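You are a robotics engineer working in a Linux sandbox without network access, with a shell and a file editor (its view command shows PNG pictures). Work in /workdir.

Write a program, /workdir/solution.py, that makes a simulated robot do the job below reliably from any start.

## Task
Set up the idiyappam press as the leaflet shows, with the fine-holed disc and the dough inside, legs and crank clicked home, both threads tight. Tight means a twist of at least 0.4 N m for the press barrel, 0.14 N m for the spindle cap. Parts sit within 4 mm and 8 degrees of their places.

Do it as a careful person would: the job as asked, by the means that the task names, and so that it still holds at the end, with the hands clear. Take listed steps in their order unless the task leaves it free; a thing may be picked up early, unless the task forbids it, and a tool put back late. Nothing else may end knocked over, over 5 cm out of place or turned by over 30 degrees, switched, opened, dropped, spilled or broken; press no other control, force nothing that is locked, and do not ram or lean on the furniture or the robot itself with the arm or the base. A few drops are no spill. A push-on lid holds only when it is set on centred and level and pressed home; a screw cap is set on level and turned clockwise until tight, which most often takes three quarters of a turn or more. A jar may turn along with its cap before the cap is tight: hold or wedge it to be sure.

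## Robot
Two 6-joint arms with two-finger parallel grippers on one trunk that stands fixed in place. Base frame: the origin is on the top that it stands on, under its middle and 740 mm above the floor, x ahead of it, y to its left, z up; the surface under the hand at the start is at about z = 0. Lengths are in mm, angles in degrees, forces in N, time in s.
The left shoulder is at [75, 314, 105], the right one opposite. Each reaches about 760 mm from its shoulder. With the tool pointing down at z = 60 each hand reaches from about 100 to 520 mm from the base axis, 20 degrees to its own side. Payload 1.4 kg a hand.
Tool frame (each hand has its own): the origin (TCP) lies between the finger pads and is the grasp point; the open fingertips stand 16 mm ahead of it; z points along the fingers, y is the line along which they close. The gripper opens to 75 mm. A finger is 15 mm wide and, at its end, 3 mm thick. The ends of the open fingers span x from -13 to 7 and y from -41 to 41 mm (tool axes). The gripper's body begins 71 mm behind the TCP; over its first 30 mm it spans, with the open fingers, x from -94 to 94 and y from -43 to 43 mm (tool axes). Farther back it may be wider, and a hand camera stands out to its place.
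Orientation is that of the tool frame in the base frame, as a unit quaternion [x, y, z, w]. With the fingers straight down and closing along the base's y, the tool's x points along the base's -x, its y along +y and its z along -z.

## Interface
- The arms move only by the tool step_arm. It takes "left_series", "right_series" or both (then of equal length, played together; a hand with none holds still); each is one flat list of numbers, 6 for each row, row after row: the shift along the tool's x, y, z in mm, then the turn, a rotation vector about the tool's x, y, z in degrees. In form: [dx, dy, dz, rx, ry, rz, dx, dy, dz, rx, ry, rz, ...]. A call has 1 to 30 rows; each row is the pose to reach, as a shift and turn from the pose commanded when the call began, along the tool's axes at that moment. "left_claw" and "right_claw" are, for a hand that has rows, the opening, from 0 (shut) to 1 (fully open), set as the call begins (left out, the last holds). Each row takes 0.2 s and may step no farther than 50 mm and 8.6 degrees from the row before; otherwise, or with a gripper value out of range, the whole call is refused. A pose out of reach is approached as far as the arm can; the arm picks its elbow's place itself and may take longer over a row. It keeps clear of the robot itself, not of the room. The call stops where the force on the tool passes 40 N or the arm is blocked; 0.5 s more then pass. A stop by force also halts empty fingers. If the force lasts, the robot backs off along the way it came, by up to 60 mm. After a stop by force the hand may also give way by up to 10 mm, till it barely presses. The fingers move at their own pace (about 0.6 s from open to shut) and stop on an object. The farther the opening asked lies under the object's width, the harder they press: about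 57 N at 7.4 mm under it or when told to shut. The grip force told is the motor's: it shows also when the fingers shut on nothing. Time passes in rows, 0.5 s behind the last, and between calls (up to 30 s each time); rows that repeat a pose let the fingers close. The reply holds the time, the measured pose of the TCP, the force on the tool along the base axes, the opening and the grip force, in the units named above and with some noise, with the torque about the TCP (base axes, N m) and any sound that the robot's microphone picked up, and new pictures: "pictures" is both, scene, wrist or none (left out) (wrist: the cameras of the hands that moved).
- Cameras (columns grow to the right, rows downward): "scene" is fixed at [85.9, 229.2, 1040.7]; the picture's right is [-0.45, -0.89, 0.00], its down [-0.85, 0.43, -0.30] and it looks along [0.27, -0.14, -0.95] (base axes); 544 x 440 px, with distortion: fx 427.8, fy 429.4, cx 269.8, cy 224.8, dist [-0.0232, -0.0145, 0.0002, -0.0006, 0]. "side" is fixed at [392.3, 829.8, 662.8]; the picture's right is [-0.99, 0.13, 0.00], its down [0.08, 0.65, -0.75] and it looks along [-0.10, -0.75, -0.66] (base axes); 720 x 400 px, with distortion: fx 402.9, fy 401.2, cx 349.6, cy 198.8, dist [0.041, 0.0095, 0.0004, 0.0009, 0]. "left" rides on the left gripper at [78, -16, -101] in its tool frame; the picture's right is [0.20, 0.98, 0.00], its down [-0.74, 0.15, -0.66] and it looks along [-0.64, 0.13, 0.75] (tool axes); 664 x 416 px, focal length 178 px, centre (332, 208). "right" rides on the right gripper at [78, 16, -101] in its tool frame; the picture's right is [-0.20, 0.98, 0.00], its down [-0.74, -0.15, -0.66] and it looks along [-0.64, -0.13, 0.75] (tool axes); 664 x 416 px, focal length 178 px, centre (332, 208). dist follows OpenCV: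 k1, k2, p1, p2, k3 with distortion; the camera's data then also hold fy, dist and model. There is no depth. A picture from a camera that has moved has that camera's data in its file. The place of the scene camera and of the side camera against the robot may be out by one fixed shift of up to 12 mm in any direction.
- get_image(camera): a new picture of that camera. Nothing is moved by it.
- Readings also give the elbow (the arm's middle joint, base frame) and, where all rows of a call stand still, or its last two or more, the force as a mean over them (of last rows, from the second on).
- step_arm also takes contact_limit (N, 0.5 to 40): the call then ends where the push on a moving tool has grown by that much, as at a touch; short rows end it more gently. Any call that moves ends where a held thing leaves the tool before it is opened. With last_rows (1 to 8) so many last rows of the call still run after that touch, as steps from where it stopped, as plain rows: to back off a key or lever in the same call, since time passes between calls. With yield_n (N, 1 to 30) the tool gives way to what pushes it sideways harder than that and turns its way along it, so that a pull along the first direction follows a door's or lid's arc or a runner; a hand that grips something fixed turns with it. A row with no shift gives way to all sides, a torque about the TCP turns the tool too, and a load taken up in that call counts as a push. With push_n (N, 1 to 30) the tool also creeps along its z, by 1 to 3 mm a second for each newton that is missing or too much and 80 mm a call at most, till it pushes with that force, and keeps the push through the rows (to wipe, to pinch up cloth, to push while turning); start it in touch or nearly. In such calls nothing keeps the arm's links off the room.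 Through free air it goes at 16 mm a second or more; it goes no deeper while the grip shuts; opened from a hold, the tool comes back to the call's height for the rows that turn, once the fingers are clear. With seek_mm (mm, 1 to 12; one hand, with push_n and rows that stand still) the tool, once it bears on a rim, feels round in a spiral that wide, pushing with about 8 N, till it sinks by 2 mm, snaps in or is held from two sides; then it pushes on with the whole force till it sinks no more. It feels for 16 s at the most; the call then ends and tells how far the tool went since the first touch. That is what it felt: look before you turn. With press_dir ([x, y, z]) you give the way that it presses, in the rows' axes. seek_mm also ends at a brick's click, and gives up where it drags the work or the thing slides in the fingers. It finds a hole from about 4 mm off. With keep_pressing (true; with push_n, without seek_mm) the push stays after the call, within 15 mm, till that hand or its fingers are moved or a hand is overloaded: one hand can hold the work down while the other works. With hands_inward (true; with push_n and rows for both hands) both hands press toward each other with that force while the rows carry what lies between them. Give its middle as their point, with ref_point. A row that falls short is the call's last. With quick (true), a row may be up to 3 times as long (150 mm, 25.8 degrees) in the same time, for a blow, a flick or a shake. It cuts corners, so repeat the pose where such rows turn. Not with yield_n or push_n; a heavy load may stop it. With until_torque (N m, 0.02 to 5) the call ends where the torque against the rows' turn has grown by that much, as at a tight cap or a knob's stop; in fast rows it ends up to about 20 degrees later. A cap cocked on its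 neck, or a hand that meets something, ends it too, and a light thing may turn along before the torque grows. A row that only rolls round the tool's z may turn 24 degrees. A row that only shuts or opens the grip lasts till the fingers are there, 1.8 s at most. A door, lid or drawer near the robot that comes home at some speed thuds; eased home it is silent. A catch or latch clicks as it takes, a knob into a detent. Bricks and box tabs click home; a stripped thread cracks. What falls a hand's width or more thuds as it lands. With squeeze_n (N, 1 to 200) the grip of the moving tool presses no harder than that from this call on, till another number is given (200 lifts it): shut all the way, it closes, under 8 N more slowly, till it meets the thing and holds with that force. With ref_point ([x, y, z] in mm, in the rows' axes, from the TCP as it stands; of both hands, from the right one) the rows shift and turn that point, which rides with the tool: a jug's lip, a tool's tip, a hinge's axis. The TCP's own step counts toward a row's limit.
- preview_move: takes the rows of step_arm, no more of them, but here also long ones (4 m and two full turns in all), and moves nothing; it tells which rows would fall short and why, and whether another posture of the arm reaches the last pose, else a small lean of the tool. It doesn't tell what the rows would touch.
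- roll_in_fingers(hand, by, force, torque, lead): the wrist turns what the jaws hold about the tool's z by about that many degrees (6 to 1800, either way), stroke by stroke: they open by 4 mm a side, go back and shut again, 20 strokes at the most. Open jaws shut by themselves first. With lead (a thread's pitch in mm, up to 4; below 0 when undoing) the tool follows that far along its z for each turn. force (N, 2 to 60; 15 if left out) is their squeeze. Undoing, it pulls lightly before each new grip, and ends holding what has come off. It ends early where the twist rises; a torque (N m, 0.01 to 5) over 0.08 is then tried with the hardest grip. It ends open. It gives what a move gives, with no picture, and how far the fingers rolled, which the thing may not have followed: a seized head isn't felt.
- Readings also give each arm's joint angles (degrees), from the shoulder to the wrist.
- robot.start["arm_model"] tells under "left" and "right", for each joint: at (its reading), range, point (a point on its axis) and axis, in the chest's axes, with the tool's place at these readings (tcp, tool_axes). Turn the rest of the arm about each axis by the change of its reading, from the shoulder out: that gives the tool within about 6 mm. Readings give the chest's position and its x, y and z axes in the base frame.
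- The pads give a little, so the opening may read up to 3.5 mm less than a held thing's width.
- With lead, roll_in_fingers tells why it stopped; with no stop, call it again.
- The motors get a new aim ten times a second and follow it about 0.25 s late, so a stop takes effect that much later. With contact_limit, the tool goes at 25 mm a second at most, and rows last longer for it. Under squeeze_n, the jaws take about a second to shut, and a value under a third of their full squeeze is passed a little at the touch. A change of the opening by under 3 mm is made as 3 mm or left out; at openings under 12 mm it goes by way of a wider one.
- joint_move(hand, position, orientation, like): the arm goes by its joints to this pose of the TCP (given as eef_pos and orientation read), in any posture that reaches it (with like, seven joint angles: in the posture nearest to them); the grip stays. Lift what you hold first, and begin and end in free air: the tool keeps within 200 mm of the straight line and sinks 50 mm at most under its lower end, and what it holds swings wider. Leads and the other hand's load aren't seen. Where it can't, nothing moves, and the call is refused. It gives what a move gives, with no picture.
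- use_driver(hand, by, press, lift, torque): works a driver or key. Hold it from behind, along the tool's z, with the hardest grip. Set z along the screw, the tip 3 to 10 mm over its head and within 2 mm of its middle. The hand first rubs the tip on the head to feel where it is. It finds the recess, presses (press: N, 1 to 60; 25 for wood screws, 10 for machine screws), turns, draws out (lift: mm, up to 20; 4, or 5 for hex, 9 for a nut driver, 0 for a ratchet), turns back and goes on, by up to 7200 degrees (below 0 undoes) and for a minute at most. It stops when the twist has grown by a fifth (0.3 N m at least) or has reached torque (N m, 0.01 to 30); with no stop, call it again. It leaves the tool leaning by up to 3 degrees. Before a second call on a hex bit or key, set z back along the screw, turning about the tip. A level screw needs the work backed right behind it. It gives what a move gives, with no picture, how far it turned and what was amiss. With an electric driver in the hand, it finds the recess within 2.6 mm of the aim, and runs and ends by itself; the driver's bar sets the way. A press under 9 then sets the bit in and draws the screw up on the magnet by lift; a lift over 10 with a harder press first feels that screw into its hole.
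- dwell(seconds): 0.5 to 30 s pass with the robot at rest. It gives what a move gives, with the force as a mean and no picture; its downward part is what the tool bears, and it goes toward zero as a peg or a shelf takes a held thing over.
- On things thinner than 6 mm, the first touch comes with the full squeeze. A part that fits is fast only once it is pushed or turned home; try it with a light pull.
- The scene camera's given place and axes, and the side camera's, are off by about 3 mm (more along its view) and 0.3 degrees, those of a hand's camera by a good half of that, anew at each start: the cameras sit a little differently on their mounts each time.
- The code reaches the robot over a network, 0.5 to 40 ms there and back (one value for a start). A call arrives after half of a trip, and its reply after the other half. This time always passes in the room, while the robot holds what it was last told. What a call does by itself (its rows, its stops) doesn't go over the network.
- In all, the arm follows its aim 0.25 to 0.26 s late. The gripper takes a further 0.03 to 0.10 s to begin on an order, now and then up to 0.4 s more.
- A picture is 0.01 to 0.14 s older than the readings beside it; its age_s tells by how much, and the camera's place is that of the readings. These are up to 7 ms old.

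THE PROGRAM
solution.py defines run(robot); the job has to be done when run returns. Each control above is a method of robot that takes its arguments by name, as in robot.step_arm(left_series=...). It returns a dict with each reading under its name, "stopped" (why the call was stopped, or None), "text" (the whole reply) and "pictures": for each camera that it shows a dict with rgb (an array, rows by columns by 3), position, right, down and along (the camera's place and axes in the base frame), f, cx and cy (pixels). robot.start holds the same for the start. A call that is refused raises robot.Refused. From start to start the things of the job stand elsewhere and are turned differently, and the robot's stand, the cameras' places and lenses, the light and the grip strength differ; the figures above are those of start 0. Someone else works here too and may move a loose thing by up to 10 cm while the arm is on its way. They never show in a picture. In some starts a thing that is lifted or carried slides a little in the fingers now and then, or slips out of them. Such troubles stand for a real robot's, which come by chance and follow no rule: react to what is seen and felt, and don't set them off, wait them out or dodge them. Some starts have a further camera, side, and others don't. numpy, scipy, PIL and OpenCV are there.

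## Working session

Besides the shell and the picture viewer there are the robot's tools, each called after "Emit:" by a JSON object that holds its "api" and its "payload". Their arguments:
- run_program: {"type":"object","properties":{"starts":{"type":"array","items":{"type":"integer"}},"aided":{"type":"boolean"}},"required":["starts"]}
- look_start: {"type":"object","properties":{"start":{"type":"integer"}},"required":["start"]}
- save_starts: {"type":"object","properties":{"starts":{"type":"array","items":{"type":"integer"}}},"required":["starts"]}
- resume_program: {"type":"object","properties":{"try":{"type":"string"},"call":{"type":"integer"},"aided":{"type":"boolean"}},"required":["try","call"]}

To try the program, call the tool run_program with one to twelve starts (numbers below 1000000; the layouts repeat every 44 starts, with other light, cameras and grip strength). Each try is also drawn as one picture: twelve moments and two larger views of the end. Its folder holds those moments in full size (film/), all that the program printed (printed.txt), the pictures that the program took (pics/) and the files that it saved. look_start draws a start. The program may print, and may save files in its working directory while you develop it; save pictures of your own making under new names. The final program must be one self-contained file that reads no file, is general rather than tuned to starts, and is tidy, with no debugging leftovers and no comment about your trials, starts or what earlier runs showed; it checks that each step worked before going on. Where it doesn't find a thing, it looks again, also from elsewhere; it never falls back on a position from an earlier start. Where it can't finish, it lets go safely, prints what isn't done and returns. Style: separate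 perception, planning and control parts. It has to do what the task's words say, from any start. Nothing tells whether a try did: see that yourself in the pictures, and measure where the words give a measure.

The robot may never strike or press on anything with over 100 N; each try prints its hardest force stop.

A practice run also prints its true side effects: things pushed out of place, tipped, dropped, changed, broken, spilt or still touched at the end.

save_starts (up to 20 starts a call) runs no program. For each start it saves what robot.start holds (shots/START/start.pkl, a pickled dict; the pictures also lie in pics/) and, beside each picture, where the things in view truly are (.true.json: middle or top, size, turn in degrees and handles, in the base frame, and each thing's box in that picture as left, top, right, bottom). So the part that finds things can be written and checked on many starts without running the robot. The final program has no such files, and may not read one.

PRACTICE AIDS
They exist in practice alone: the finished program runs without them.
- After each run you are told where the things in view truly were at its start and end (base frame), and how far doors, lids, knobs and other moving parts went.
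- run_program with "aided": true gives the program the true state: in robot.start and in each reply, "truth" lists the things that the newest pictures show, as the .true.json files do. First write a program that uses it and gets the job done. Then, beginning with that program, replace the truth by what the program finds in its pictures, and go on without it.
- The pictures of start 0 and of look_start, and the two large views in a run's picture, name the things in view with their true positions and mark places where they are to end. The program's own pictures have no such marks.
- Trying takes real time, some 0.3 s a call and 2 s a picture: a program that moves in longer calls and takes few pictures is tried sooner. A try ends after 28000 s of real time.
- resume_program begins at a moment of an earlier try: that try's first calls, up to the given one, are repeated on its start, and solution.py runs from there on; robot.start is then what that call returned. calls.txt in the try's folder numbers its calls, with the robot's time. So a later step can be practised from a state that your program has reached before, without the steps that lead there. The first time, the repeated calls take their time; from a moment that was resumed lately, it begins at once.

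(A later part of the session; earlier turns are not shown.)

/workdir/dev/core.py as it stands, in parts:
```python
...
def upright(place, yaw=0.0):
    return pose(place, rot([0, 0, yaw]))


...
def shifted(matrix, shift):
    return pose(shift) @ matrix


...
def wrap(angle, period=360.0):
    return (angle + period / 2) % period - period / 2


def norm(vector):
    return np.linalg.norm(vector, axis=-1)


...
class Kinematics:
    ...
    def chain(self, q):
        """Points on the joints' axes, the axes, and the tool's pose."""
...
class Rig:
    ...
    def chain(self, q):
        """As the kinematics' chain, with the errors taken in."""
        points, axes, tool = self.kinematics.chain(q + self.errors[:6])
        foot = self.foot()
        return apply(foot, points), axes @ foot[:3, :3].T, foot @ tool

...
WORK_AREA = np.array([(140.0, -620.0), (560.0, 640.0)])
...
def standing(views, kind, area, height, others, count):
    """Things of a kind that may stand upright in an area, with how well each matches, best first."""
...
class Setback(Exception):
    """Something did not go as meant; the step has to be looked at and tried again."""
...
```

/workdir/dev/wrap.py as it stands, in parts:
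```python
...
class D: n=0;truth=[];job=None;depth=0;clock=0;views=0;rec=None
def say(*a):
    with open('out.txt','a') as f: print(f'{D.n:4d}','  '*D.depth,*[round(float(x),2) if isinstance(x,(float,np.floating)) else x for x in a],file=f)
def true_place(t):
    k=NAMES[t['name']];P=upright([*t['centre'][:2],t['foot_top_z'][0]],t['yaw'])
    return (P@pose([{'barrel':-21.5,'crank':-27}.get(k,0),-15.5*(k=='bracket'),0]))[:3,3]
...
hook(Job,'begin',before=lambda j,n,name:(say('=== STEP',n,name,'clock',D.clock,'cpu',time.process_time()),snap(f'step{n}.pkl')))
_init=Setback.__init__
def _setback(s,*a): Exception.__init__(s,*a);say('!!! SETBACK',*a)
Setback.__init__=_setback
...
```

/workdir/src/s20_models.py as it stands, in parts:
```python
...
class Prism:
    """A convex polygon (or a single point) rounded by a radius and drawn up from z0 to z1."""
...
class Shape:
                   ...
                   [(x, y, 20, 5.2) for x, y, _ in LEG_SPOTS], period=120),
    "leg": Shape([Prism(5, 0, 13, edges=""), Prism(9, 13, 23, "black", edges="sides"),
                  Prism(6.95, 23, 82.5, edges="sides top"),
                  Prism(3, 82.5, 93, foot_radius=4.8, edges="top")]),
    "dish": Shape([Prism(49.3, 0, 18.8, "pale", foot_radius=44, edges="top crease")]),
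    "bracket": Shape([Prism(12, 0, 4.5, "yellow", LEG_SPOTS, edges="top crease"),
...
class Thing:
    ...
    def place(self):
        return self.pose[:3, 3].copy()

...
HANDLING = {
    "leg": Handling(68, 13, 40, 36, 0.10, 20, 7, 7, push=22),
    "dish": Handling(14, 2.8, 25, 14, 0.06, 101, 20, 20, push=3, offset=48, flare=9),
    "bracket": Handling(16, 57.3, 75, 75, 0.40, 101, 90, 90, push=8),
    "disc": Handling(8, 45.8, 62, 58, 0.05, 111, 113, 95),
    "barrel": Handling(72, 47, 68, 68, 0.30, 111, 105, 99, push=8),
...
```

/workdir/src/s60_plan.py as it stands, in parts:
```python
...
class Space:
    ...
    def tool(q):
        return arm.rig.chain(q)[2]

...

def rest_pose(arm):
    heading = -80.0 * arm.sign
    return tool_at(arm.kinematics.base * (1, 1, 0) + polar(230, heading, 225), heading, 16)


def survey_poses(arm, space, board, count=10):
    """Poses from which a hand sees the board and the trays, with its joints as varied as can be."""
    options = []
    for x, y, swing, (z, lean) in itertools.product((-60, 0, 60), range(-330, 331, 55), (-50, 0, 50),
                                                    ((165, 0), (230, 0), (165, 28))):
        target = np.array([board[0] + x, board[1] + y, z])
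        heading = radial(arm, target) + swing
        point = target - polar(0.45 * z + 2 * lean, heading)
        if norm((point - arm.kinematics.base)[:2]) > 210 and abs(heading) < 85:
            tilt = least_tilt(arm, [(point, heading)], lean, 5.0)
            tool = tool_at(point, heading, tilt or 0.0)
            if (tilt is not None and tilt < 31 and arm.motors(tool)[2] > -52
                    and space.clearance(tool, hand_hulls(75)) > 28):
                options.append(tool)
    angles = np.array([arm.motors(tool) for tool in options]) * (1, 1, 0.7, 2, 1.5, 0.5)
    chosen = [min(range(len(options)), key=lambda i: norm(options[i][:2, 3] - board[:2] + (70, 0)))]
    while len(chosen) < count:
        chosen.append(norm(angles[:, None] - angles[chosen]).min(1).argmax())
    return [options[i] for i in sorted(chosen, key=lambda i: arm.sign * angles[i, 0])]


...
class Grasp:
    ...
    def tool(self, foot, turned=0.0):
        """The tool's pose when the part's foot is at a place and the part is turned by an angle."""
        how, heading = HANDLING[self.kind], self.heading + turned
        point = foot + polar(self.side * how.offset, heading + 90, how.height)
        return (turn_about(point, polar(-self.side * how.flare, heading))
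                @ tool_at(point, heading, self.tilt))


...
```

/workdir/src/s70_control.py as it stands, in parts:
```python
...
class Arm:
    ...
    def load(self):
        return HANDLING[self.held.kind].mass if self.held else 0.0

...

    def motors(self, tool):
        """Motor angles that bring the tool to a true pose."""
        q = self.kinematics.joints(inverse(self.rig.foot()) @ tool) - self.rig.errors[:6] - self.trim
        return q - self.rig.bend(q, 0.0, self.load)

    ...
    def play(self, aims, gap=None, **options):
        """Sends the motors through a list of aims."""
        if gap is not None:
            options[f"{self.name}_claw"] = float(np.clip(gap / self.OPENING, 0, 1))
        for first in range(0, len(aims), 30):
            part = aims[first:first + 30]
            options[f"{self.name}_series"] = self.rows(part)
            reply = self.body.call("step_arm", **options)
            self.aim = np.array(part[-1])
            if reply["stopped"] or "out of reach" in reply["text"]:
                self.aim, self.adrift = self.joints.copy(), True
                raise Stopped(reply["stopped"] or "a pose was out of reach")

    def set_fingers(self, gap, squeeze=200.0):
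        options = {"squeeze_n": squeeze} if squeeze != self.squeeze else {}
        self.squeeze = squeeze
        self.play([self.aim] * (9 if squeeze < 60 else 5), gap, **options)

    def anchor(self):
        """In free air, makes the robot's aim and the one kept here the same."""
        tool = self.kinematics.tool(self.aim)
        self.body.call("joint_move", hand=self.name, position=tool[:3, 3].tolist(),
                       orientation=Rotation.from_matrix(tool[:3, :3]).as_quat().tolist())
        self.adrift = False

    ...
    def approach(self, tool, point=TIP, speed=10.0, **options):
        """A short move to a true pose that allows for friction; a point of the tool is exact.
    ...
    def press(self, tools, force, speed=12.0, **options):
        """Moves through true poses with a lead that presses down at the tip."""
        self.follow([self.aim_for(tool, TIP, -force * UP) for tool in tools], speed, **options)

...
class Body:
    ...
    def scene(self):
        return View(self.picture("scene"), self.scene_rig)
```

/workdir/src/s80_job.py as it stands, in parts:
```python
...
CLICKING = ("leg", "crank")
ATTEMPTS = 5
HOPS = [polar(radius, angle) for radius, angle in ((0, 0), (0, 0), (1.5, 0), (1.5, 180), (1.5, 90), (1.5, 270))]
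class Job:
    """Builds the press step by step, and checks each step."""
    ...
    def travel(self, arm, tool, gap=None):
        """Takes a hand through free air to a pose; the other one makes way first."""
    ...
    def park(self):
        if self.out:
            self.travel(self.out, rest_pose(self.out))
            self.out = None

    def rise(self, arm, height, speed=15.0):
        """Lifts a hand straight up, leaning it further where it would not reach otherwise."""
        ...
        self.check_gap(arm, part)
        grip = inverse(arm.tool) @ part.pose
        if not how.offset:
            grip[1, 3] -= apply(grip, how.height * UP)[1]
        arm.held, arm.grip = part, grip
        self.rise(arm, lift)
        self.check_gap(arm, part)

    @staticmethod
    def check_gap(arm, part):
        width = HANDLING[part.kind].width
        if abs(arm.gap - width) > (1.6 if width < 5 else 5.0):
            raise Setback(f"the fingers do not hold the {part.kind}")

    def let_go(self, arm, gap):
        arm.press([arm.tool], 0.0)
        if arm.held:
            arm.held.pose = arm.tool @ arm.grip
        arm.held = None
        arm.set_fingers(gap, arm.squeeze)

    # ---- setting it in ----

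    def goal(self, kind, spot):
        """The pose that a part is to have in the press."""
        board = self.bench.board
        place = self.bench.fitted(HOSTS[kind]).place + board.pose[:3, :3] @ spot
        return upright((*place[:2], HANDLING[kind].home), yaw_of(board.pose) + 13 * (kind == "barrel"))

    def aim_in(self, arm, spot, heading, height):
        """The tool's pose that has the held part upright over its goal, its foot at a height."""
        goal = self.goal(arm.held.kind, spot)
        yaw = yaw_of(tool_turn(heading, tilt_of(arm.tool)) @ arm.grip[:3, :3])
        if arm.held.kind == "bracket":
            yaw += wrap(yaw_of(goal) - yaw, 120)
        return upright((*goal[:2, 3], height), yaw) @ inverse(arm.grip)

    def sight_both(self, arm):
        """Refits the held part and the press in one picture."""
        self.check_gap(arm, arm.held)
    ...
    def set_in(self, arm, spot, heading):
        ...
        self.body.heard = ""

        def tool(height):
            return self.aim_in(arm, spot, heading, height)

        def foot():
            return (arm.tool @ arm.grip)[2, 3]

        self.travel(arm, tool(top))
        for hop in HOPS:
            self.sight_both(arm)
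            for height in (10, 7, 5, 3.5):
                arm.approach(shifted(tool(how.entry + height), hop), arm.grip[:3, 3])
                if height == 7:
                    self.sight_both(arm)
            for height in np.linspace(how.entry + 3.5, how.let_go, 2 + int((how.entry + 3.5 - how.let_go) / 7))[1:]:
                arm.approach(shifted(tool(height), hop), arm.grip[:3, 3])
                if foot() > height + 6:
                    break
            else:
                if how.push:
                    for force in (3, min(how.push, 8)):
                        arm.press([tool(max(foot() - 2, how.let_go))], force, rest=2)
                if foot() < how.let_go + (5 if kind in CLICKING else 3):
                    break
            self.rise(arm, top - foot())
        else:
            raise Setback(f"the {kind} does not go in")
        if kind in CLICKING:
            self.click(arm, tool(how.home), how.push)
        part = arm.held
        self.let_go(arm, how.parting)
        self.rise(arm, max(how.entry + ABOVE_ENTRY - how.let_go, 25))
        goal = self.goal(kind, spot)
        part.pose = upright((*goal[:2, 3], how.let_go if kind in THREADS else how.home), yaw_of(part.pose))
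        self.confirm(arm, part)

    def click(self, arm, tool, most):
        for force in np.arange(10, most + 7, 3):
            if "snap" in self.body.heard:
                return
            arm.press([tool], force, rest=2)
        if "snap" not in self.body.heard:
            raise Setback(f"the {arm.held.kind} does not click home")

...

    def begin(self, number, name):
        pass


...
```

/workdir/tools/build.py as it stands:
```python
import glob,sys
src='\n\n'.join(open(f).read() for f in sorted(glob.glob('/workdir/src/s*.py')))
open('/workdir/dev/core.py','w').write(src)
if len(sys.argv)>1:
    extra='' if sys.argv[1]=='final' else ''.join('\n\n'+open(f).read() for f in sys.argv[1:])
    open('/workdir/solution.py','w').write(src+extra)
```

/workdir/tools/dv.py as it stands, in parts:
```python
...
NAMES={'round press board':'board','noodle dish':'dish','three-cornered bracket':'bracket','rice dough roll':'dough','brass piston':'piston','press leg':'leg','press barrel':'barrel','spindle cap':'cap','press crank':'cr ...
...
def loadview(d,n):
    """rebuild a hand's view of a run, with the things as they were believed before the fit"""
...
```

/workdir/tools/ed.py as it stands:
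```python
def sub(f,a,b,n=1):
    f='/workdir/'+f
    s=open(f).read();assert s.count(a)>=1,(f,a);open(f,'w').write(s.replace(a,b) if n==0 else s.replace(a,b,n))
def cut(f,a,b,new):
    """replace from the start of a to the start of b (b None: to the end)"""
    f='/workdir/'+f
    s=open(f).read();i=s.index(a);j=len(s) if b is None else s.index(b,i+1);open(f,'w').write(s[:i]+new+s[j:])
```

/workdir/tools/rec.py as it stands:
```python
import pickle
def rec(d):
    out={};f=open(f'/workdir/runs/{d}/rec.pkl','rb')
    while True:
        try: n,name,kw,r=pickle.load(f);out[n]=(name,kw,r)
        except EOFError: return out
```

View /workdir/tmp/a.png

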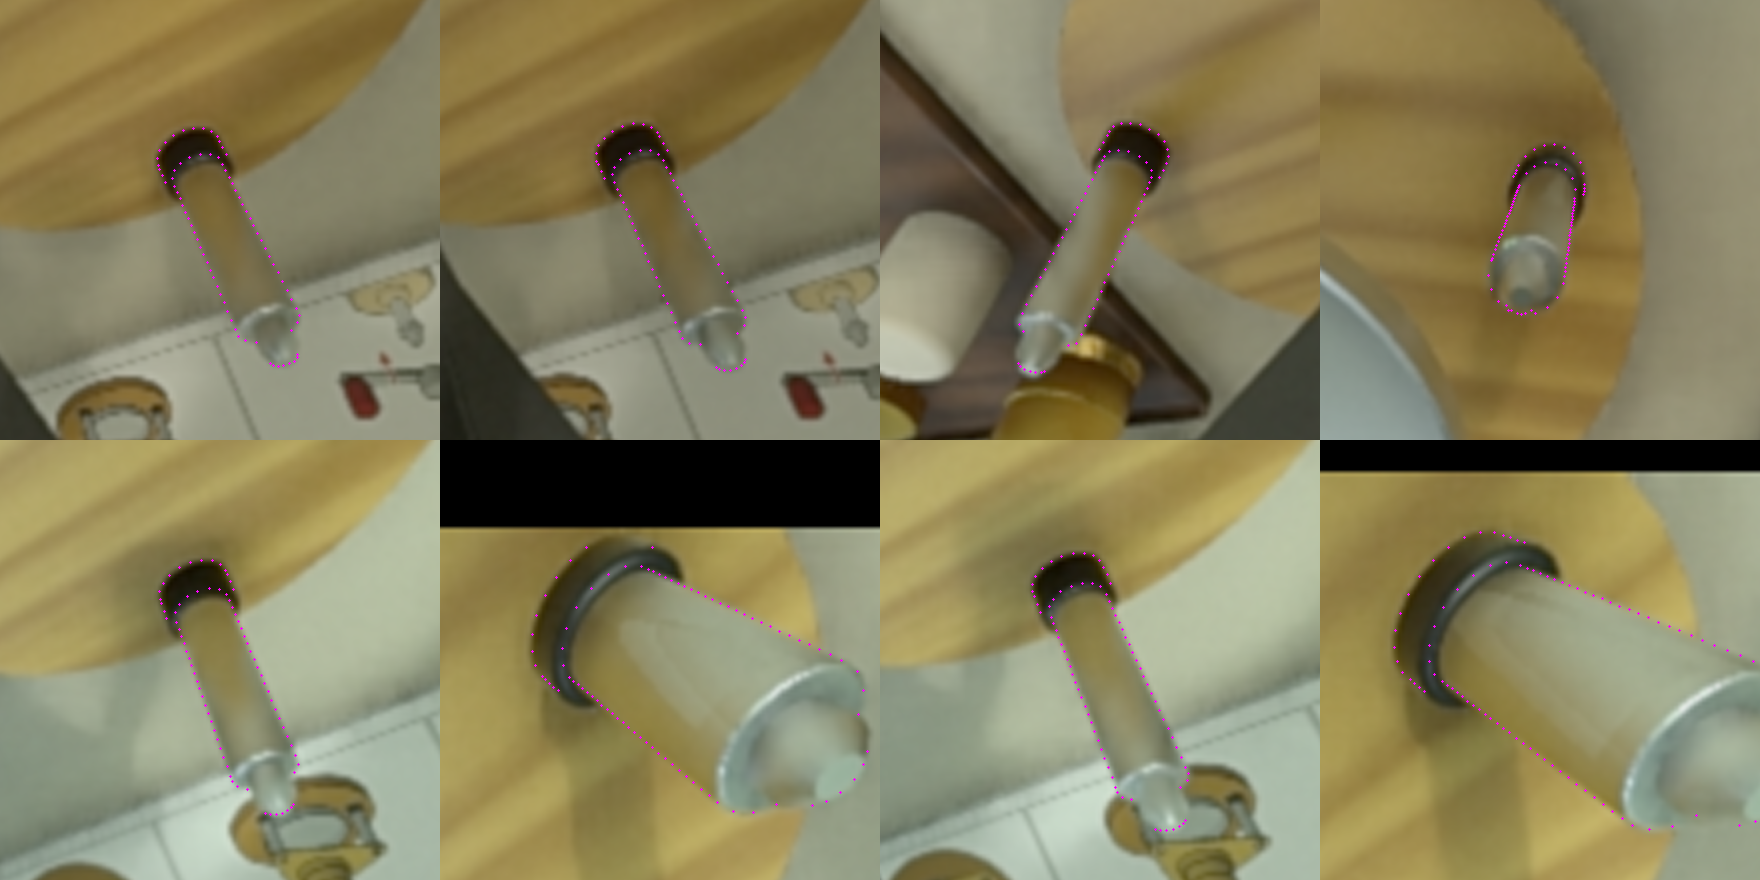

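```bash
cd /workdir; python - <<'E'
import sys;sys.path.insert(0,'tools')
from ed import *
cut('src/s20_models.py','    "leg": Shape(','    "dish": Shape(','''    "leg": Shape([Prism(5, 0, 13.4, edges=""), Prism(9.1, 13.4, 23.5, "black", edges="sides foot"),
                  Prism(6.95, 23.5, 82.7, edges="sides top foot"),
                  Prism(2.4, 82.7, 93.8, foot_radius=4.8, edges="top")]),
''')
cut('src/s60_plan.py','def rest_pose','def survey_poses','''def rest_pose(arm):
    return arm.rig.chain(np.array([-78.0 * arm.sign, -10, -3, 81, 0, 0]))[2]


''')
f='src/s70_control.py'
sub(f,'''        for first in range(0, len(aims), 30):''','''        aims = np.clip(aims, self.kinematics.LOW + 0.5, self.kinematics.HIGH - 0.5)
        for first in range(0, len(aims), 30):''')
sub(f,'self.aim = np.array(part[-1])','self.aim = part[-1]')
f='src/s80_job.py'
cut(f,'        self.travel(arm, tool(top))','        if kind in CLICKING:\n            self.click','''        self.travel(arm, tool(top))
        for hop in HOPS:
            self.sight_both(arm)
            for height in (10, 5):
                arm.approach(shifted(tool(how.entry + height), hop), arm.grip[:3, 3])
            self.sight_both(arm)
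            if self.lower(arm, lambda height: shifted(tool(height), hop)):
                break
            self.rise(arm, top - arm.foot_height())
        else:
            raise Setback(f"the {kind} does not go in")
''')
sub(f,'''        def foot():
            return (arm.tool @ arm.grip)[2, 3]

''','')
sub(f,'''    def click(self''','''    @staticmethod
    def lower(arm, tool):
        """Lowers the held part into the press, pushing where it catches; tells whether it went in."""
        how = HANDLING[arm.held.kind]
        start = how.entry + 5
        for height in np.linspace(start, how.let_go, 1 + int(np.ceil((start - how.let_go) / 6)))[1:]:
            if arm.foot_height() > height + 1.5 or height == how.let_go:
                arm.approach(tool(height), arm.grip[:3, 3])
            level = arm.foot_height()
            if level > height + 3 and how.push:
                arm.learnt[:] = 0
                for force in np.arange(3, min(how.push, 12) + 1, 3):
                    arm.press([tool(level - 2)], force, rest=2)
                    if arm.foot_height() < level - 2.5:
                        break
                else:
                    return level < how.entry - 5
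            elif level > height + 6:
                return False
        if how.push:
            arm.press([tool(how.let_go)], min(how.push, 6), rest=2)
        return arm.foot_height() < how.let_go + (6 if arm.held.kind in CLICKING else 3)

    def click(self''')
sub(f,'''            step()
''','''            for attempt in range(ATTEMPTS):
                try:
                    step()
                    break
                except Setback:
                    if attempt == ATTEMPTS - 1:
                        raise
                    self.recover()
''')
sub(f,'''    def begin(self''','''    def recover(self):
        arm = self.out
        if arm.held and abs(arm.gap - HANDLING[arm.held.kind].width) > (1.6 if arm.held.kind == "dish" else 5):
            arm.held = None
        if arm.held:
            raise Setback("still holding")
        arm.set_fingers(max(arm.gap, 30), 200.0)
        self.rise(arm, 40)
        if arm.adrift:
            arm.anchor()
        self.park()
        self.look_again()

    def look_again(self):
        pass

    def begin(self''')
sub('src/s70_control.py','''    def motors(self''','''    def foot_height(self):
        """How high the foot of the held part is."""
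        return (self.tool @ self.grip)[2, 3]

    def motors(self''')
sub('dev/wrap.py','_init=Setback.__init__','''def look_again(j):
    j.body.scene();T=D.truth;b=j.bench
    tr=[t for t in T if t['name']=='dark tray']
    off=np.mean([min((x.place-true_place(t) for x in b.trays),key=norm) for t in tr],0)*[1,1,0]
    for th in b.press+b.loose+b.spares:
        c=[t for t in T if NAMES.get(t['name'])==th.kind and not any(o is not th and o.kind==th.kind and norm(o.place-off-true_place(t))<6 for o in b.things)]
        if not c: say('UNSEEN',th.kind);continue
        t=min(c,key=lambda t:norm(true_place(t)+off-th.place))
        if norm(true_place(t)+off-th.place)>4 or t['tilt']>3 or th in b.loose and th.place[2]>15:
            say('CHANGED',th.kind,th.place,'->',t['centre'],t['yaw'],t['tilt'],t['foot_top_z']);print('CHANGED',D.n,th.kind,th.place-off,'->',t['centre'],t['tilt'],t['foot_top_z'])
            if t['tilt']>10: raise RuntimeError('tipped')
            th.pose=upright(true_place(t)+off,t['yaw'])
Job.look_again=look_again
_init=Setback.__init__''')
sub('dev/wrap.py',"say('!!! SETBACK',*a)","say('!!! SETBACK',*a);print(D.n,str(a[0])[:70])")
E
python tools/build.py dev/wrap.py; cat > tmp/kit.py <<'E'
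import sys;sys.path.insert(0,'tools')
from dv import *
for s in sys.argv[1:]:
    V,rigs,T,things=pickle.load(open(f'tmp/f{s}.pkl','rb'));H=[v for v in V if v.joints is not None]
    others=[t for t in things if t.kind!='leg']
    r=standing(H,'leg',WORK_AREA,7,others,6);print(s,[(round(q,2),round(min(norm(t.place-l.place) for l in things if l.kind=='leg'),1)) for q,t in r])
E
export OMP_NUM_THREADS=1; python tmp/kit.py 0 1 2 3 5 8 9 13
```

```text
0 [(0.6, np.float64(0.1)), (0.57, np.float64(0.1)), (0.56, np.float64(0.2)), (0.27, np.float64(14.5)), (0.22, np.float64(19.2)), (0.18, np.float64(18.5))]
1 [(0.56, np.float64(0.0)), (0.53, np.float64(0.3)), (0.53, np.float64(0.0)), (0.25, np.float64(14.7)), (0.2, np.float64(18.1)), (0.16, np.float64(16.9))]
2 [(0.6, np.float64(0.1)), (0.56, np.float64(0.2)), (0.55, np.float64(0.2)), (0.28, np.float64(7.4)), (0.24, np.float64(13.5)), (0.18, np.float64(18.3))]
3 [(0.62, np.float64(0.1)), (0.61, np.float64(0.2)), (0.57, np.float64(0.1)), (0.27, np.float64(13.7)), (0.21, np.float64(18.8)), (0.2, np.float64(34.2))]
5 [(0.56, np.float64(0.1)), (0.54, np.float64(0.1)), (0.54, np.float64(0.1)), (0.21, np.float64(15.0)), (0.2, np.float64(15.1)), (0.19, np.float64(14.5))]
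8 [(0.53, np.float64(0.1)), (0.52, np.float64(0.2)), (0.49, np.float64(0.1)), (0.24, np.float64(17.6)), (0.23, np.float64(15.6)), (0.22, np.float64(15.8))]
9 [(0.58, np.float64(0.0)), (0.57, np.float64(0.1)), (0.56, np.float64(0.1)), (0.2, np.float64(14.9)), (0.16, np.float64(16.2)), (0.15, np.float64(342.5))]
13 [(0.52, np.float64(0.2)), (0.52, np.float64(0.2)), (0.48, np.float64(0.1)), (0.17, np.float64(16.4)), (0.13, np.float64(316.3)), (0.13, np.float64(16.9))]
```

Emit:
{"api": "run_program", "payload": {"starts": [0,1,2,3,4,5], "aided": true}}

```text
start 0: the program ran to its end; ended at 710 s after 471 calls; force stops 0; side effects: press piston is still touched; picture: runs/022_start0/film.png
truly, at the start (base frame, mm): round press board middle [360.0, 74.0, 10.0], turned -86.0 degrees; noodle dish middle [302.0, 459.0, 14.0], turned -96.0 degrees; three-cornered bracket middle [291.0, 306.0, 15.0], turned -96.0 degrees; fine-holed disc middle [254.0, -168.0, 16.0], turned -98.0 degrees; rice dough roll middle [355.0, -92.0, 31.0], turned -98.0 degrees; brass piston middle [339.0, -169.0, 16.0], turned -98.0 degrees; press leg middle [441.0, 464.0, 54.0], turned -96.0 degrees; press leg middle [435.0, 410.0, 54.0], turned -96.0 degrees; press leg middle [430.0, 355.0, 54.0], turned -96.0 degrees; press barrel middle [436.0, -128.0, 44.0], turned -98.0 degrees; spindle cap middle [420.0, -241.0, 39.0], turned -98.0 degrees; press crank middle [325.0, -275.0, 23.0], turned -98.0 degrees; dark tray middle [340.0, -199.0, 7.0], turned -98.0 degrees; slotted disc middle [243.0, -247.0, 16.0], turned -98.0 degrees; dark tray middle [333.0, 370.0, 10.0], turned -96.0 degrees; star-holed disc middle [264.0, -88.0, 16.0], turned -98.0 degrees
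truly, at the end (base frame, mm): round press board middle [365.0, 78.0, 10.0], turned -99.0 degrees; noodle dish middle [366.0, 78.0, 30.0], turned -159.0 degrees; three-cornered bracket middle [380.0, 75.0, 101.0], turned -99.0 degrees; fine-holed disc middle [366.0, 77.0, 97.0], turned -81.0 degrees; rice dough roll middle [365.0, 79.0, 126.0], turned -96.0 degrees; brass piston middle [366.0, 81.0, 205.0], turned -61.0 degrees; press leg middle [343.0, 135.0, 54.0], turned -165.0 degrees; press leg middle [327.0, 29.0, 54.0], turned -170.0 degrees; press leg middle [427.0, 68.0, 54.0], turned -148.0 degrees; press barrel middle [360.0, 56.0, 139.0], turned -102.0 degrees; spindle cap middle [420.0, -241.0, 39.0], turned -98.0 degrees; press crank middle [325.0, -275.0, 23.0], turned -98.0 degrees; star-holed disc middle [264.0, -88.0, 16.0], turned -98.0 degrees; press leaflet middle [619.0, 62.0, 133.0], turned -90.0 degrees; dark tray middle [340.0, -199.0, 7.0], turned -98.0 degrees; dark tray middle [333.0, 370.0, 10.0], turned -96.0 degrees
471 the piston does not go in
471 still holding
FAILED 471 Setback('still holding')

start 1: the program ran to its end; ended at 233 s after 156 calls; force stops 0; side effects: press leg is still touched; picture: runs/022_start1/film.png
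truly, at the start (base frame, mm): round press board middle [365.0, 161.0, 10.0], turned -95.0 degrees; noodle dish middle [311.0, 539.0, 14.0], turned -92.0 degrees; three-cornered bracket middle [311.0, 386.0, 15.0], turned -92.0 degrees; fine-holed disc middle [268.0, -91.0, 16.0], turned -90.0 degrees; rice dough roll middle [359.0, -3.0, 31.0], turned -90.0 degrees; brass piston middle [353.0, -81.0, 16.0], turned -90.0 degrees; press leg middle [449.0, 554.0, 54.0], turned -92.0 degrees; press leg middle [448.0, 499.0, 54.0], turned -92.0 degrees; press leg middle [446.0, 444.0, 54.0], turned -92.0 degrees; press barrel middle [443.0, -28.0, 44.0], turned -90.0 degrees; spindle cap middle [442.0, -142.0, 39.0], turned -90.0 degrees; press crank middle [352.0, -188.0, 23.0], turned -90.0 degrees; slotted disc middle [267.0, -171.0, 16.0], turned -90.0 degrees; dark tray middle [348.0, 453.0, 10.0], turned -92.0 degrees; dark tray middle [358.0, -111.0, 7.0], turned -90.0 degrees; star-holed disc middle [268.0, -11.0, 16.0], turned -90.0 degrees
truly, at the end (base frame, mm): round press board middle [365.0, 161.0, 10.0], turned -95.0 degrees; noodle dish middle [311.0, 539.0, 14.0], turned -92.0 degrees; three-cornered bracket middle [311.0, 386.0, 15.0], turned -92.0 degrees; fine-holed disc middle [268.0, -91.0, 16.0], turned -90.0 degrees; rice dough roll middle [359.0, -3.0, 31.0], turned -90.0 degrees; brass piston middle [353.0, -81.0, 16.0], turned -90.0 degrees; press leg middle [449.0, 554.0, 54.0], turned -92.0 degrees; press leg middle [336.0, 216.0, 70.0], turned -121.0 degrees; press leg middle [427.0, 156.0, 54.0], turned -136.0 degrees; press barrel middle [443.0, -28.0, 44.0], turned -90.0 degrees; spindle cap middle [442.0, -142.0, 39.0], turned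 -90.0 degrees; press crank middle [352.0, -188.0, 23.0], turned -90.0 degrees; star-holed disc middle [268.0, -11.0, 16.0], turned -90.0 degrees; dark tray middle [348.0, 453.0, 10.0], turned -92.0 degrees; press leaflet middle [606.0, 179.0, 133.0], turned -90.0 degrees; dark tray middle [358.0, -111.0, 7.0], turned -90.0 degrees
156 the leg does not go in
156 still holding
FAILED 156 Setback('still holding')

start 2: the program ran to its end; ended at 983 s after 636 calls; force stops 0; side effects: none; picture: runs/022_start2/film.png
truly, at the start (base frame, mm): round press board middle [331.0, 168.0, 10.0], turned -96.0 degrees; noodle dish middle [295.0, 528.0, 14.0], turned -85.0 degrees; three-cornered bracket middle [315.0, 376.0, 15.0], turned -85.0 degrees; fine-holed disc middle [244.0, -91.0, 16.0], turned -84.0 degrees; rice dough roll middle [325.0, 6.0, 31.0], turned -84.0 degrees; brass piston middle [328.0, -73.0, 16.0], turned -84.0 degrees; press leg middle [430.0, 561.0, 54.0], turned -85.0 degrees; press leg middle [435.0, 506.0, 54.0], turned -85.0 degrees; press leg middle [441.0, 451.0, 54.0], turned -85.0 degrees; press barrel middle [412.0, -10.0, 44.0], turned -84.0 degrees; spindle cap middle [423.0, -123.0, 39.0], turned -84.0 degrees; press crank middle [338.0, -179.0, 23.0], turned -84.0 degrees; slotted disc middle [252.0, -171.0, 16.0], turned -84.0 degrees; dark tray middle [335.0, -102.0, 7.0], turned -84.0 degrees; dark tray middle [343.0, 447.0, 10.0], turned -85.0 degrees; star-holed disc middle [236.0, -11.0, 16.0], turned -84.0 degrees
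truly, at the end (base frame, mm): round press board middle [329.0, 168.0, 10.0], turned -98.0 degrees; noodle dish middle [328.0, 169.0, 30.0], turned -157.0 degrees; three-cornered bracket middle [344.0, 166.0, 101.0], turned -98.0 degrees; fine-holed disc middle [328.0, 167.0, 97.0], turned -48.0 degrees; rice dough roll middle [327.0, 168.0, 126.0], turned -77.0 degrees; brass piston middle [328.0, 168.0, 165.0], turned -56.0 degrees; press leg middle [390.0, 159.0, 54.0], turned -131.0 degrees; press leg middle [305.0, 225.0, 54.0], turned -149.0 degrees; press leg middle [290.0, 119.0, 54.0], turned -148.0 degrees; press barrel middle [324.0, 147.0, 139.0], turned -102.0 degrees; spindle cap middle [328.0, 168.0, 204.0], turned -76.0 degrees; press crank middle [325.0, 141.0, 246.0], turned -98.0 degrees; dark tray middle [343.0, 447.0, 10.0], turned -85.0 degrees; slotted disc middle [252.0, -171.0, 16.0], turned -84.0 degrees

start 3: the program ran to its end; ended at 1016 s after 635 calls; force stops 0; side effects: none; picture: runs/022_start3/film.png
truly, at the start (base frame, mm): round press board middle [344.0, -40.0, 10.0], turned -92.0 degrees; noodle dish middle [324.0, 313.0, 14.0], turned -92.0 degrees; three-cornered bracket middle [325.0, 160.0, 15.0], turned -92.0 degrees; fine-holed disc middle [228.0, -287.0, 16.0], turned -87.0 degrees; rice dough roll middle [313.0, -195.0, 31.0], turned -87.0 degrees; brass piston middle [312.0, -273.0, 16.0], turned -87.0 degrees; press leg middle [462.0, 329.0, 54.0], turned -92.0 degrees; press leg middle [460.0, 274.0, 54.0], turned -92.0 degrees; press leg middle [459.0, 219.0, 54.0], turned -92.0 degrees; press barrel middle [399.0, -215.0, 44.0], turned -87.0 degrees; spindle cap middle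 [405.0, -328.0, 39.0], turned -87.0 degrees; press crank middle [318.0, -380.0, 23.0], turned -87.0 degrees; dark tray middle [361.0, 227.0, 10.0], turned -92.0 degrees; dark tray middle [319.0, -303.0, 7.0], turned -87.0 degrees; slotted disc middle [232.0, -367.0, 16.0], turned -87.0 degrees; star-holed disc middle [224.0, -207.0, 16.0], turned -87.0 degrees
truly, at the end (base frame, mm): round press board middle [342.0, -41.0, 10.0], turned -97.0 degrees; noodle dish middle [342.0, -41.0, 30.0], turned -119.0 degrees; three-cornered bracket middle [357.0, -43.0, 101.0], turned -98.0 degrees; fine-holed disc middle [341.0, -41.0, 97.0], turned -11.0 degrees; rice dough roll middle [340.0, -42.0, 126.0], turned -67.0 degrees; brass piston middle [342.0, -40.0, 165.0], turned -36.0 degrees; press leg middle [304.0, -90.0, 54.0], turned -158.0 degrees; press leg middle [318.0, 16.0, 54.0], turned -141.0 degrees; press leg middle [403.0, -49.0, 54.0], turned -130.0 degrees; press barrel middle [338.0, -62.0, 139.0], turned -100.0 degrees; spindle cap middle [342.0, -41.0, 204.0], turned -41.0 degrees; press crank middle [365.0, -56.0, 246.0], turned -33.0 degrees; slotted disc middle [232.0, -367.0, 16.0], turned -87.0 degrees; dark tray middle [319.0, -303.0, 7.0], turned -87.0 degrees; star-holed disc middle [224.0, -207.0, 16.0], turned -87.0 degrees

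start 4: the program ran to its end; ended at 132 s after 59 calls; force stops 0; side effects: press leg is still touched; picture: runs/022_start4/film.png
truly, at the start (base frame, mm): round press board middle [297.0, 121.0, 10.0], turned -89.0 degrees; noodle dish middle [257.0, 516.0, 14.0], turned -96.0 degrees; three-cornered bracket middle [245.0, 364.0, 15.0], turned -96.0 degrees; fine-holed disc middle [197.0, -124.0, 16.0], turned -93.0 degrees; rice dough roll middle [292.0, -41.0, 31.0], turned -93.0 degrees; brass piston middle [283.0, -119.0, 16.0], turned -93.0 degrees; press leg middle [396.0, 521.0, 54.0], turned -96.0 degrees; press leg middle [390.0, 466.0, 54.0], turned -96.0 degrees; press leg middle [384.0, 411.0, 54.0], turned -96.0 degrees; press barrel middle [376.0, -70.0, 44.0], turned -93.0 degrees; spindle cap middle [369.0, -184.0, 39.0], turned -93.0 degrees; press crank middle [276.0, -226.0, 23.0], turned -93.0 degrees; dark tray middle [287.0, 427.0, 10.0], turned -96.0 degrees; dark tray middle [286.0, -149.0, 7.0], turned -93.0 degrees; slotted disc middle [193.0, -204.0, 16.0], turned -93.0 degrees; press leaflet middle [567.0, 98.0, 133.0], turned -90.0 degrees
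truly, at the end (base frame, mm): round press board middle [297.0, 121.0, 10.0], turned -89.0 degrees; noodle dish middle [257.0, 516.0, 14.0], turned -96.0 degrees; three-cornered bracket middle [245.0, 364.0, 15.0], turned -96.0 degrees; fine-holed disc middle [197.0, -124.0, 16.0], turned -93.0 degrees; rice dough roll middle [292.0, -41.0, 31.0], turned -93.0 degrees; brass piston middle [283.0, -119.0, 16.0], turned -93.0 degrees; press leg middle [396.0, 521.0, 54.0], turned -96.0 degrees; press leg middle [390.0, 466.0, 54.0], turned -96.0 degrees; press leg middle [361.0, 121.0, 84.0], turned -146.0 degrees; press barrel middle [376.0, -70.0, 44.0], turned -93.0 degrees; spindle cap middle [369.0, -184.0, 39.0], turned -93.0 degrees; press crank middle [276.0, -226.0, 23.0], turned -93.0 degrees; press leaflet middle [567.0, 98.0, 133.0], turned -90.0 degrees; star-holed disc middle [202.0, -44.0, 16.0], turned -93.0 degrees; dark tray middle [286.0, -149.0, 7.0], turned -93.0 degrees; dark tray middle [287.0, 427.0, 10.0], turned -96.0 degrees
59 the leg does not show in the fingers
59 still holding
FAILED 59 Setback('still holding')

start 5: the program ran to its end; ended at 175 s after 90 calls; force stops 0; side effects: press leg is still touched; picture: runs/022_start5/film.png
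truly, at the start (base frame, mm): round press board middle [328.0, -125.0, 10.0], turned -107.0 degrees; noodle dish middle [280.0, 266.0, 14.0], turned -101.0 degrees; three-cornered bracket middle [257.0, 115.0, 15.0], turned -101.0 degrees; fine-holed disc middle [268.0, -385.0, 16.0], turned -87.0 degrees; rice dough roll middle [352.0, -292.0, 31.0], turned -87.0 degrees; brass piston middle [352.0, -371.0, 16.0], turned -87.0 degrees; press leg middle [419.0, 260.0, 54.0], turned -101.0 degrees; press leg middle [409.0, 206.0, 54.0], turned -101.0 degrees; press leg middle [399.0, 152.0, 54.0], turned -101.0 degrees; press barrel middle [439.0, -312.0, 44.0], turned -87.0 degrees; spindle cap middle [445.0, -425.0, 39.0], turned -87.0 degrees; press crank middle [358.0, -478.0, 23.0], turned -87.0 degrees; dark tray middle [359.0, -400.0, 7.0], turned -87.0 degrees; star-holed disc middle [263.0, -306.0, 16.0], turned -87.0 degrees; dark tray middle [304.0, 175.0, 10.0], turned -101.0 degrees; slotted disc middle [272.0, -465.0, 16.0], turned -87.0 degrees
truly, at the end (base frame, mm): round press board middle [331.0, -122.0, 37.0], turned -106.0 degrees; noodle dish middle [280.0, 266.0, 14.0], turned -101.0 degrees; three-cornered bracket middle [257.0, 115.0, 15.0], turned -101.0 degrees; fine-holed disc middle [268.0, -385.0, 16.0], turned -87.0 degrees; rice dough roll middle [352.0, -292.0, 31.0], turned -87.0 degrees; brass piston middle [352.0, -371.0, 16.0], turned -87.0 degrees; press leg middle [419.0, 260.0, 54.0], turned -101.0 degrees; press leg middle [409.0, 206.0, 54.0], turned -101.0 degrees; press leg middle [390.0, -139.0, 82.0], turned -131.0 degrees; press barrel middle [439.0, -312.0, 44.0], turned -87.0 degrees; spindle cap middle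 [445.0, -425.0, 39.0], turned -87.0 degrees; press crank middle [358.0, -478.0, 23.0], turned -87.0 degrees; press leaflet middle [615.0, -130.0, 133.0], turned -90.0 degrees; star-holed disc middle [263.0, -306.0, 16.0], turned -87.0 degrees; dark tray middle [359.0, -400.0, 7.0], turned -87.0 degrees; dark tray middle [304.0, 175.0, 10.0], turned -101.0 degrees
75 the leg sits off its place
90 the press is not where it was
90 still holding
FAILED 90 Setback('still holding')
```

```bash
cd /workdir
echo == 1; sed -n '/STEP 1/,$p' runs/022_start1/out.txt | grep -v sight_press | cut -c1-150 | sed -n '9,38p'; echo == 4; sed -n '/STEP 0/,/SETBACK/p' runs/022_start4/out.txt | grep -v approach| cut -c1-150;  echo == 5; sed -n '/STEP 0/,/SETBACK/p' runs/022_start5/out.txt | grep -v -e approach -e 'press 1'| cut -c1-150
```

```text
== 1
  93  fingers 0 -> 12.9
  95  travel left [336.5 218.2 103.2] -16 7 gap 12.9
  96  sight_held 0.38 leg@[335.5 218.4  36.7] err[-5.5  1.4  2.7] yaw-0.0 tilt 2.3/1 moved [-1.7 -0.1  2. ] [ 0.4  1.5 -0.1]
  97  approach z 30.0 miss [ 0.8 -0.4  0.8] [ 0.   0.2 -0.4] F [ 4.1 -0.1  0. ] gap 12.9
  98  approach z 25.0 miss [-0.2 -0.5  0.6] [ 0.1 -0.  -0.5] F [ 4.  -1.2  1.2] gap 12.9
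  99  sight_held 0.39 leg@[335.4 217.5  27.3] err[-3.6  0.5  4.3] yaw-0.0 tilt 0.9/1 moved [-0.9  0.1  1.7] [ 0.2  0.9 -0. ]
 100  approach z 19.0 miss [-0.5 -0.3  4.4] [-0.2 -0.1 -0.5] F [ 4.  -1.7  4.6] gap 12.9
 101  press 3 hd -16.49 lag -0.32 miss [-1.1 -0.7  1.8] z 23.21 F [-2.1  1.2  1.5] M -0.06 gap 12.9
 102  press 6 hd -16.49 lag -0.48 miss [-1.3 -1.   1.6] z 23.04 F [-0.8  0.2  4.6] M 0.0 gap 12.9
 103  press 9 hd -16.49 lag -0.14 miss [-1.6 -1.   1.2] z 22.66 F [-3.1  1.2  7.3] M 0.03 gap 12.9
 104  press 12 hd -16.49 lag -0.24 miss [-1.8 -1.7  1. ] z 22.45 F [-1.5  1.   9.1] M -0.04 gap 12.9
 106  sight_held 0.33 leg@[333.8 217.   34.7] err[-3.2  1.   5.7] yaw-0.0 tilt 0.9/2 moved [-0.6  0.   1.1] [ 0.2  0.7 -0. ]
 107  approach z 30.0 miss [ 1.8 -1.4  2.2] [-0.3 -0.   0. ] F [ 2.7 -1.6  0.8] gap 12.9
 108  approach z 25.0 miss [-0.6 -0.5 -0. ] [-0.3  0.2  0. ] F [ 3.6 -2.   1.4] gap 12.9
 109  sight_held 0.4 leg@[336.9 217.3  23.1] err[-2.1  1.3  4.1] yaw0.0 tilt 0.6/3 moved [ 0.8 -0.1 -1.9] [-0.  -0.7 -0. ]
 110  approach z 19.0 miss [ 0.3 -2.1  3.5] [-0.7  0.2  0.1] F [-4.8  0.9 -0.1] gap 12.9
 111  press 3 hd -16.48 lag -0.04 miss [ 0.5 -1.4  2.2] z 22.73 F [ 1.3 -0.1  2.5] M -0.04 gap 12.9
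 112  press 6 hd -16.49 lag 0.1 miss [ 0.6 -1.   1.9] z 22.47 F [ 1.6 -1.2  5.2] M 0.02 gap 12.9
 113  press 9 hd -16.49 lag -0.09 miss [-0.1 -2.4  1.5] z 22.02 F [1.7 0.2 9. ] M 0.0 gap 12.9
 114  press 12 hd -16.48 lag 0.15 miss [ 0.  -1.3  1.1] z 21.63 F [ 0.5  0.3 11.2] M -0.02 gap 12.9
 116  sight_held 0.37 leg@[336.  216.5  30.8] err[-2.  -0.5  1.8] yaw0.0 tilt 0.6/2 moved [ 1.3 -0.2 -1.6] [-0.1 -1.   0. ]
 117  approach z 30.0 miss [-0.4 -0.9  0.6] [-0.5 -0.2  0.5] F [-3.6 -0.2 -2.5] gap 12.9
 118  approach z 25.0 miss [2.  0.2 1.3] [-0.4  0.1  0.9] F [ 0.7 -0.8  0.2] gap 12.9
 119  sight_held 0.41 leg@[339.9 218.   26.6] err[-2.1  1.   2.6] yaw-0.0 tilt 0.6/1 moved [-0.3  0.   0.3] [ 0.1  0.3 -0. ]
 120  approach z 19.0 miss [0.4 0.2 2.5] [-0.5  0.   0.6] F [2.9 0.4 4.2] gap 12.9
 121  approach z 13.0 miss [ 0.4 -0.2  7.9] [-0.7 -0.5  0.5] F [0.8 0.1 8.5] gap 12.9
 122  press 3 hd -16.49 lag 0.44 miss [-0.2  0.3  2.4] z 21.37 F [-0.8  0.7  1. ] M -0.01 gap 12.9
 123  press 6 hd -16.49 lag 0.18 miss [-0.3 -0.1  2.1] z 21.01 F [-1.3  1.9  4.8] M 0.01 gap 12.9
 124  press 9 hd -16.49 lag -0.04 miss [-0.7 -0.8  1.8] z 20.72 F [-2.1  0.7  7.1] M -0.05 gap 12.9
 125  press 12 hd -16.49 lag 0.22 miss [-0.4  0.3  1.2] z 20.16 F [-2.7  0.6 10. ] M 0.02 gap 12.9
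== 4
  48  === STEP 0 set in the leg clock 86.7 cpu 49.31
  49  travel left [382.  406.8 120. ] 18 4 gap 40.0
  50  sight_part 0.3 leg@[381.5 406.4   6.9] err[-2.5 -4.6 -0.1] yaw-0.0 tilt 0.0/0 trim [ 1.2 -0.8 -0.4 -0.4 -0.5 -1.7]
  53  sight_part 0.37 leg@[381.3 406.6   6.9] err[-2.7 -4.4 -0.1] yaw-0.0 tilt 0.0/0 trim [-0.8  0.4 -1.5 -0.3 -0.7 -1. ]
  56  fingers 0 -> 12.9
  58  travel left [357.1 115.5 103.3] -32 4 gap 12.9
  59  sight_held 0.29 leg@[358.3 115.7  36.4] err[-2.7 -5.3 -0.6] yaw-0.0 tilt 0.7/1 moved [ 0.3 -0.7 -0.8] [ 0.1 -0.3 -0. ]
  59  !!! SETBACK the leg does not show in the fingers
== 5
  48  === STEP 0 set in the leg clock 87.2 cpu 51.48
  49  travel left [409.6 154.6 120. ] -23 28 gap 40.0
  50  sight_part 0.48 leg@[409.3 154.9   6.9] err[10.3  2.9 -0.1] yaw-0.0 tilt 0.0/0 trim [-0.4  1.1 -1.1 -0.7  0.8  0.4]
  53  sight_part 0.54 leg@[409.5 154.9   6.9] err[10.5  2.9 -0.1] yaw0.0 tilt 0.0/0 trim [-0.4  2.3 -1.5 -1.1  0.7  0.4]
  56  fingers 0 -> 13.3
  58  travel left [ 397.8 -140.8  103.5] -53 28 gap 13.3
  59  sight_held 0.5 leg@[ 396.8 -143.4   38.7] err[ 9.8  0.6 -0.3] yaw-0.0 tilt 1.1/1 moved [-0.2 -0.8 -0.7] [ 0.2 -0.3 -0.1]
  59  sight_press 0.61 board@[ 338.2 -123.6   -0. ] err[10.2  1.4 -0. ] yaw0.2 tilt 0.0/0 | board@[ 338.2 -123.6   -0. ] err[10.2  1.4 -0. ] yaw0.2 ti
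  62  sight_held 0.49 leg@[ 395.5 -139.6   25.8] err[ 9.5  3.4 -0.2] yaw0.0 tilt 1.4/1 moved [-0.7  0.9  0.9] [-0.  1.  0.]
  62  sight_press 0.67 board@[ 338.5 -122.8   -0. ] err[10.5  2.2 -0. ] yaw0.4 tilt 0.0/0 | board@[ 338.5 -122.8   -0. ] err[10.5  2.2 -0. ] yaw0.4 ti
  65  press 3 hd -52.54 lag 0.22 miss [-1.6  0.6 -0.1] z 18.44 F [-3.5  5.1 -1.7] M -0.03 gap 13.3
  66  press 6 hd -52.54 lag 0.29 miss [ -1.2   4.1 -10.5] z 8.01 F [-3.8  5.4 -0.9] M 0.03 gap 13.3
  68  press 6 hd -52.53 lag 0.07 miss [-1.9  3.2 -0. ] z 6.97 F [-0.9  3.1  5.5] M -0.08 gap 13.3
  71  > ['heard: snap']
  72  press 0.0 hd -52.61 lag 0.37 miss [4.  0.7 4.8] z 7.47 F [-2.3  2.9 -2.3] M 0.01 gap 13.3
  73  fingers 36 -> 36.3
  75  sight_press 0.59 board@[ 336.1 -121.3   -0. ] err[10.1  1.7 -0. ] yaw0.3 tilt 0.0/0 | board@[ 336.1 -121.3   -0. ] err[10.1  1.7 -0. ] yaw0.3 ti
  75  sight_fitted 0.5 leg@[ 395.8 -138.2    6.6] err[10.8  1.8 -0.4] yaw-0.0 tilt 0.4/0 off [-2.2  2.3 -0.4]
  75  !!! SETBACK the leg sits off its place
```

```bash
cd /workdir; sed -n '/STEP 9/,$p' runs/022_start0/out.txt | grep -v sight_press | cut -c1-140 | sed -n '8,30p'
```

```text
 421  approach z 22.62 miss [-1.3  0.9  0.1] [ 0.6 -0.   0. ] F [-5.8  9.  -1.1] gap 28.6
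 422  fingers 0 -> 12.0
 424  travel left [371.   78.3 213.7] -20 25 gap 12.0
 425  sight_held 0.7 piston@[369.8  78.1 196.4] err[ 3.8 -0.9  0.4] yaw0.0 tilt 0.9/1 moved [ 0.1 -0.3  0.8] [ 0.2 -0.8 -0.1]
 426  approach z 189.0 miss [-2.  -0.   0.9] [ 0.5 -0.1 -0.6] F [ 1.4 -0.5  1.5] gap 12.0
 427  approach z 184.0 miss [-0.6  0.1 -2.5] [ 0.7  0.2 -0.6] F [ 2.8 -3.4  1.1] gap 12.0
 428  sight_held 0.73 piston@[370.3  78.9 181.3] err[ 3.3 -1.1  0.3] yaw-0.0 tilt 0.9/1 moved [-0.1 -0.  -0.1] [ 0.2  0.4 -0.1]
 429  approach z 179.0 miss [0.2 0.1 0.5] [-0.1 -0.  -0.4] F [ 2.7 -2.3  1.7] gap 12.0
 430  approach z 174.0 miss [ 0.5 -0.   4.5] [-0.3 -0.4 -0.4] F [ 3.8 -3.8  3.9] gap 12.0
 431  approach z 169.0 miss [ 0.7  0.2 10. ] [-1.1 -1.6 -0.3] F [ 0.6 -1.4  4.8] gap 12.0
 433  sight_held 0.71 piston@[370.3  81.1 193.7] err[ 4.3 -0.9  0.7] yaw0.0 tilt 1.9/2 moved [-0.3  0.   0.1] [ 0.1  0.2 -0.1]
 434  approach z 189.0 miss [-0.5  1.3 -0.3] [ 0.2  0.1 -0.4] F [-3.4  3.3 -5.2] gap 12.0
 435  approach z 184.0 miss [-0.5  0.9 -2.3] [ 0.4  0.2 -0.5] F [ 6.1 -3.2  4.2] gap 12.0
 436  sight_held 0.71 piston@[370.2  81.4 181.7] err[ 3.2 -1.6  0.7] yaw-0.0 tilt 0.2/1 moved [0.1 0.  0. ] [ 0.  -0.2 -0. ]
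 437  approach z 179.0 miss [ 0.2  0.8 -0. ] [ 0.3 -0.3 -0.3] F [ 4.9 -2.1  2.5] gap 12.0
 438  approach z 174.0 miss [0.1 0.5 5. ] [ 0.2 -0.5 -0.4] F [ 4.  -2.3  4.2] gap 12.0
 439  approach z 169.0 miss [ 0.   0.4 10.3] [-0.4 -1.3 -0.5] F [ 2.3 -1.3  7.4] gap 12.0
 441  sight_held 0.71 piston@[369.2  82.3 195.7] err[ 3.2 -0.7  1.7] yaw-0.0 tilt 1.0/2 moved [-0.3  0.1  0.1] [ 0.1  0.4 -0. ]
 442  approach z 189.0 miss [0.1 0.1 0.2] [-0.1 -0.3 -0.2] F [-3.5  2.5 -4.1] gap 12.0
 443  approach z 184.0 miss [-0.5  0.5  0.6] [ 0.2  0.1 -0.4] F [ 1.6 -2.9  1.1] gap 12.0
 444  sight_held 0.7 piston@[371.6  80.7 184.5] err[ 3.6 -1.3  0.5] yaw-0.0 tilt 0.1/1 moved [ 0.1 -0.1 -0. ] [ 0.1 -0.2 -0. ]
 445  approach z 179.0 miss [-0.3 -1.   0.4] [ 0.1 -0.1 -0.5] F [ 3.3 -3.4  3.3] gap 12.0
 446  approach z 174.0 miss [-0.  -0.5  5.4] [-0.4 -0.8 -0.5] F [ 2.9 -3.   4.1] gap 12.0
```

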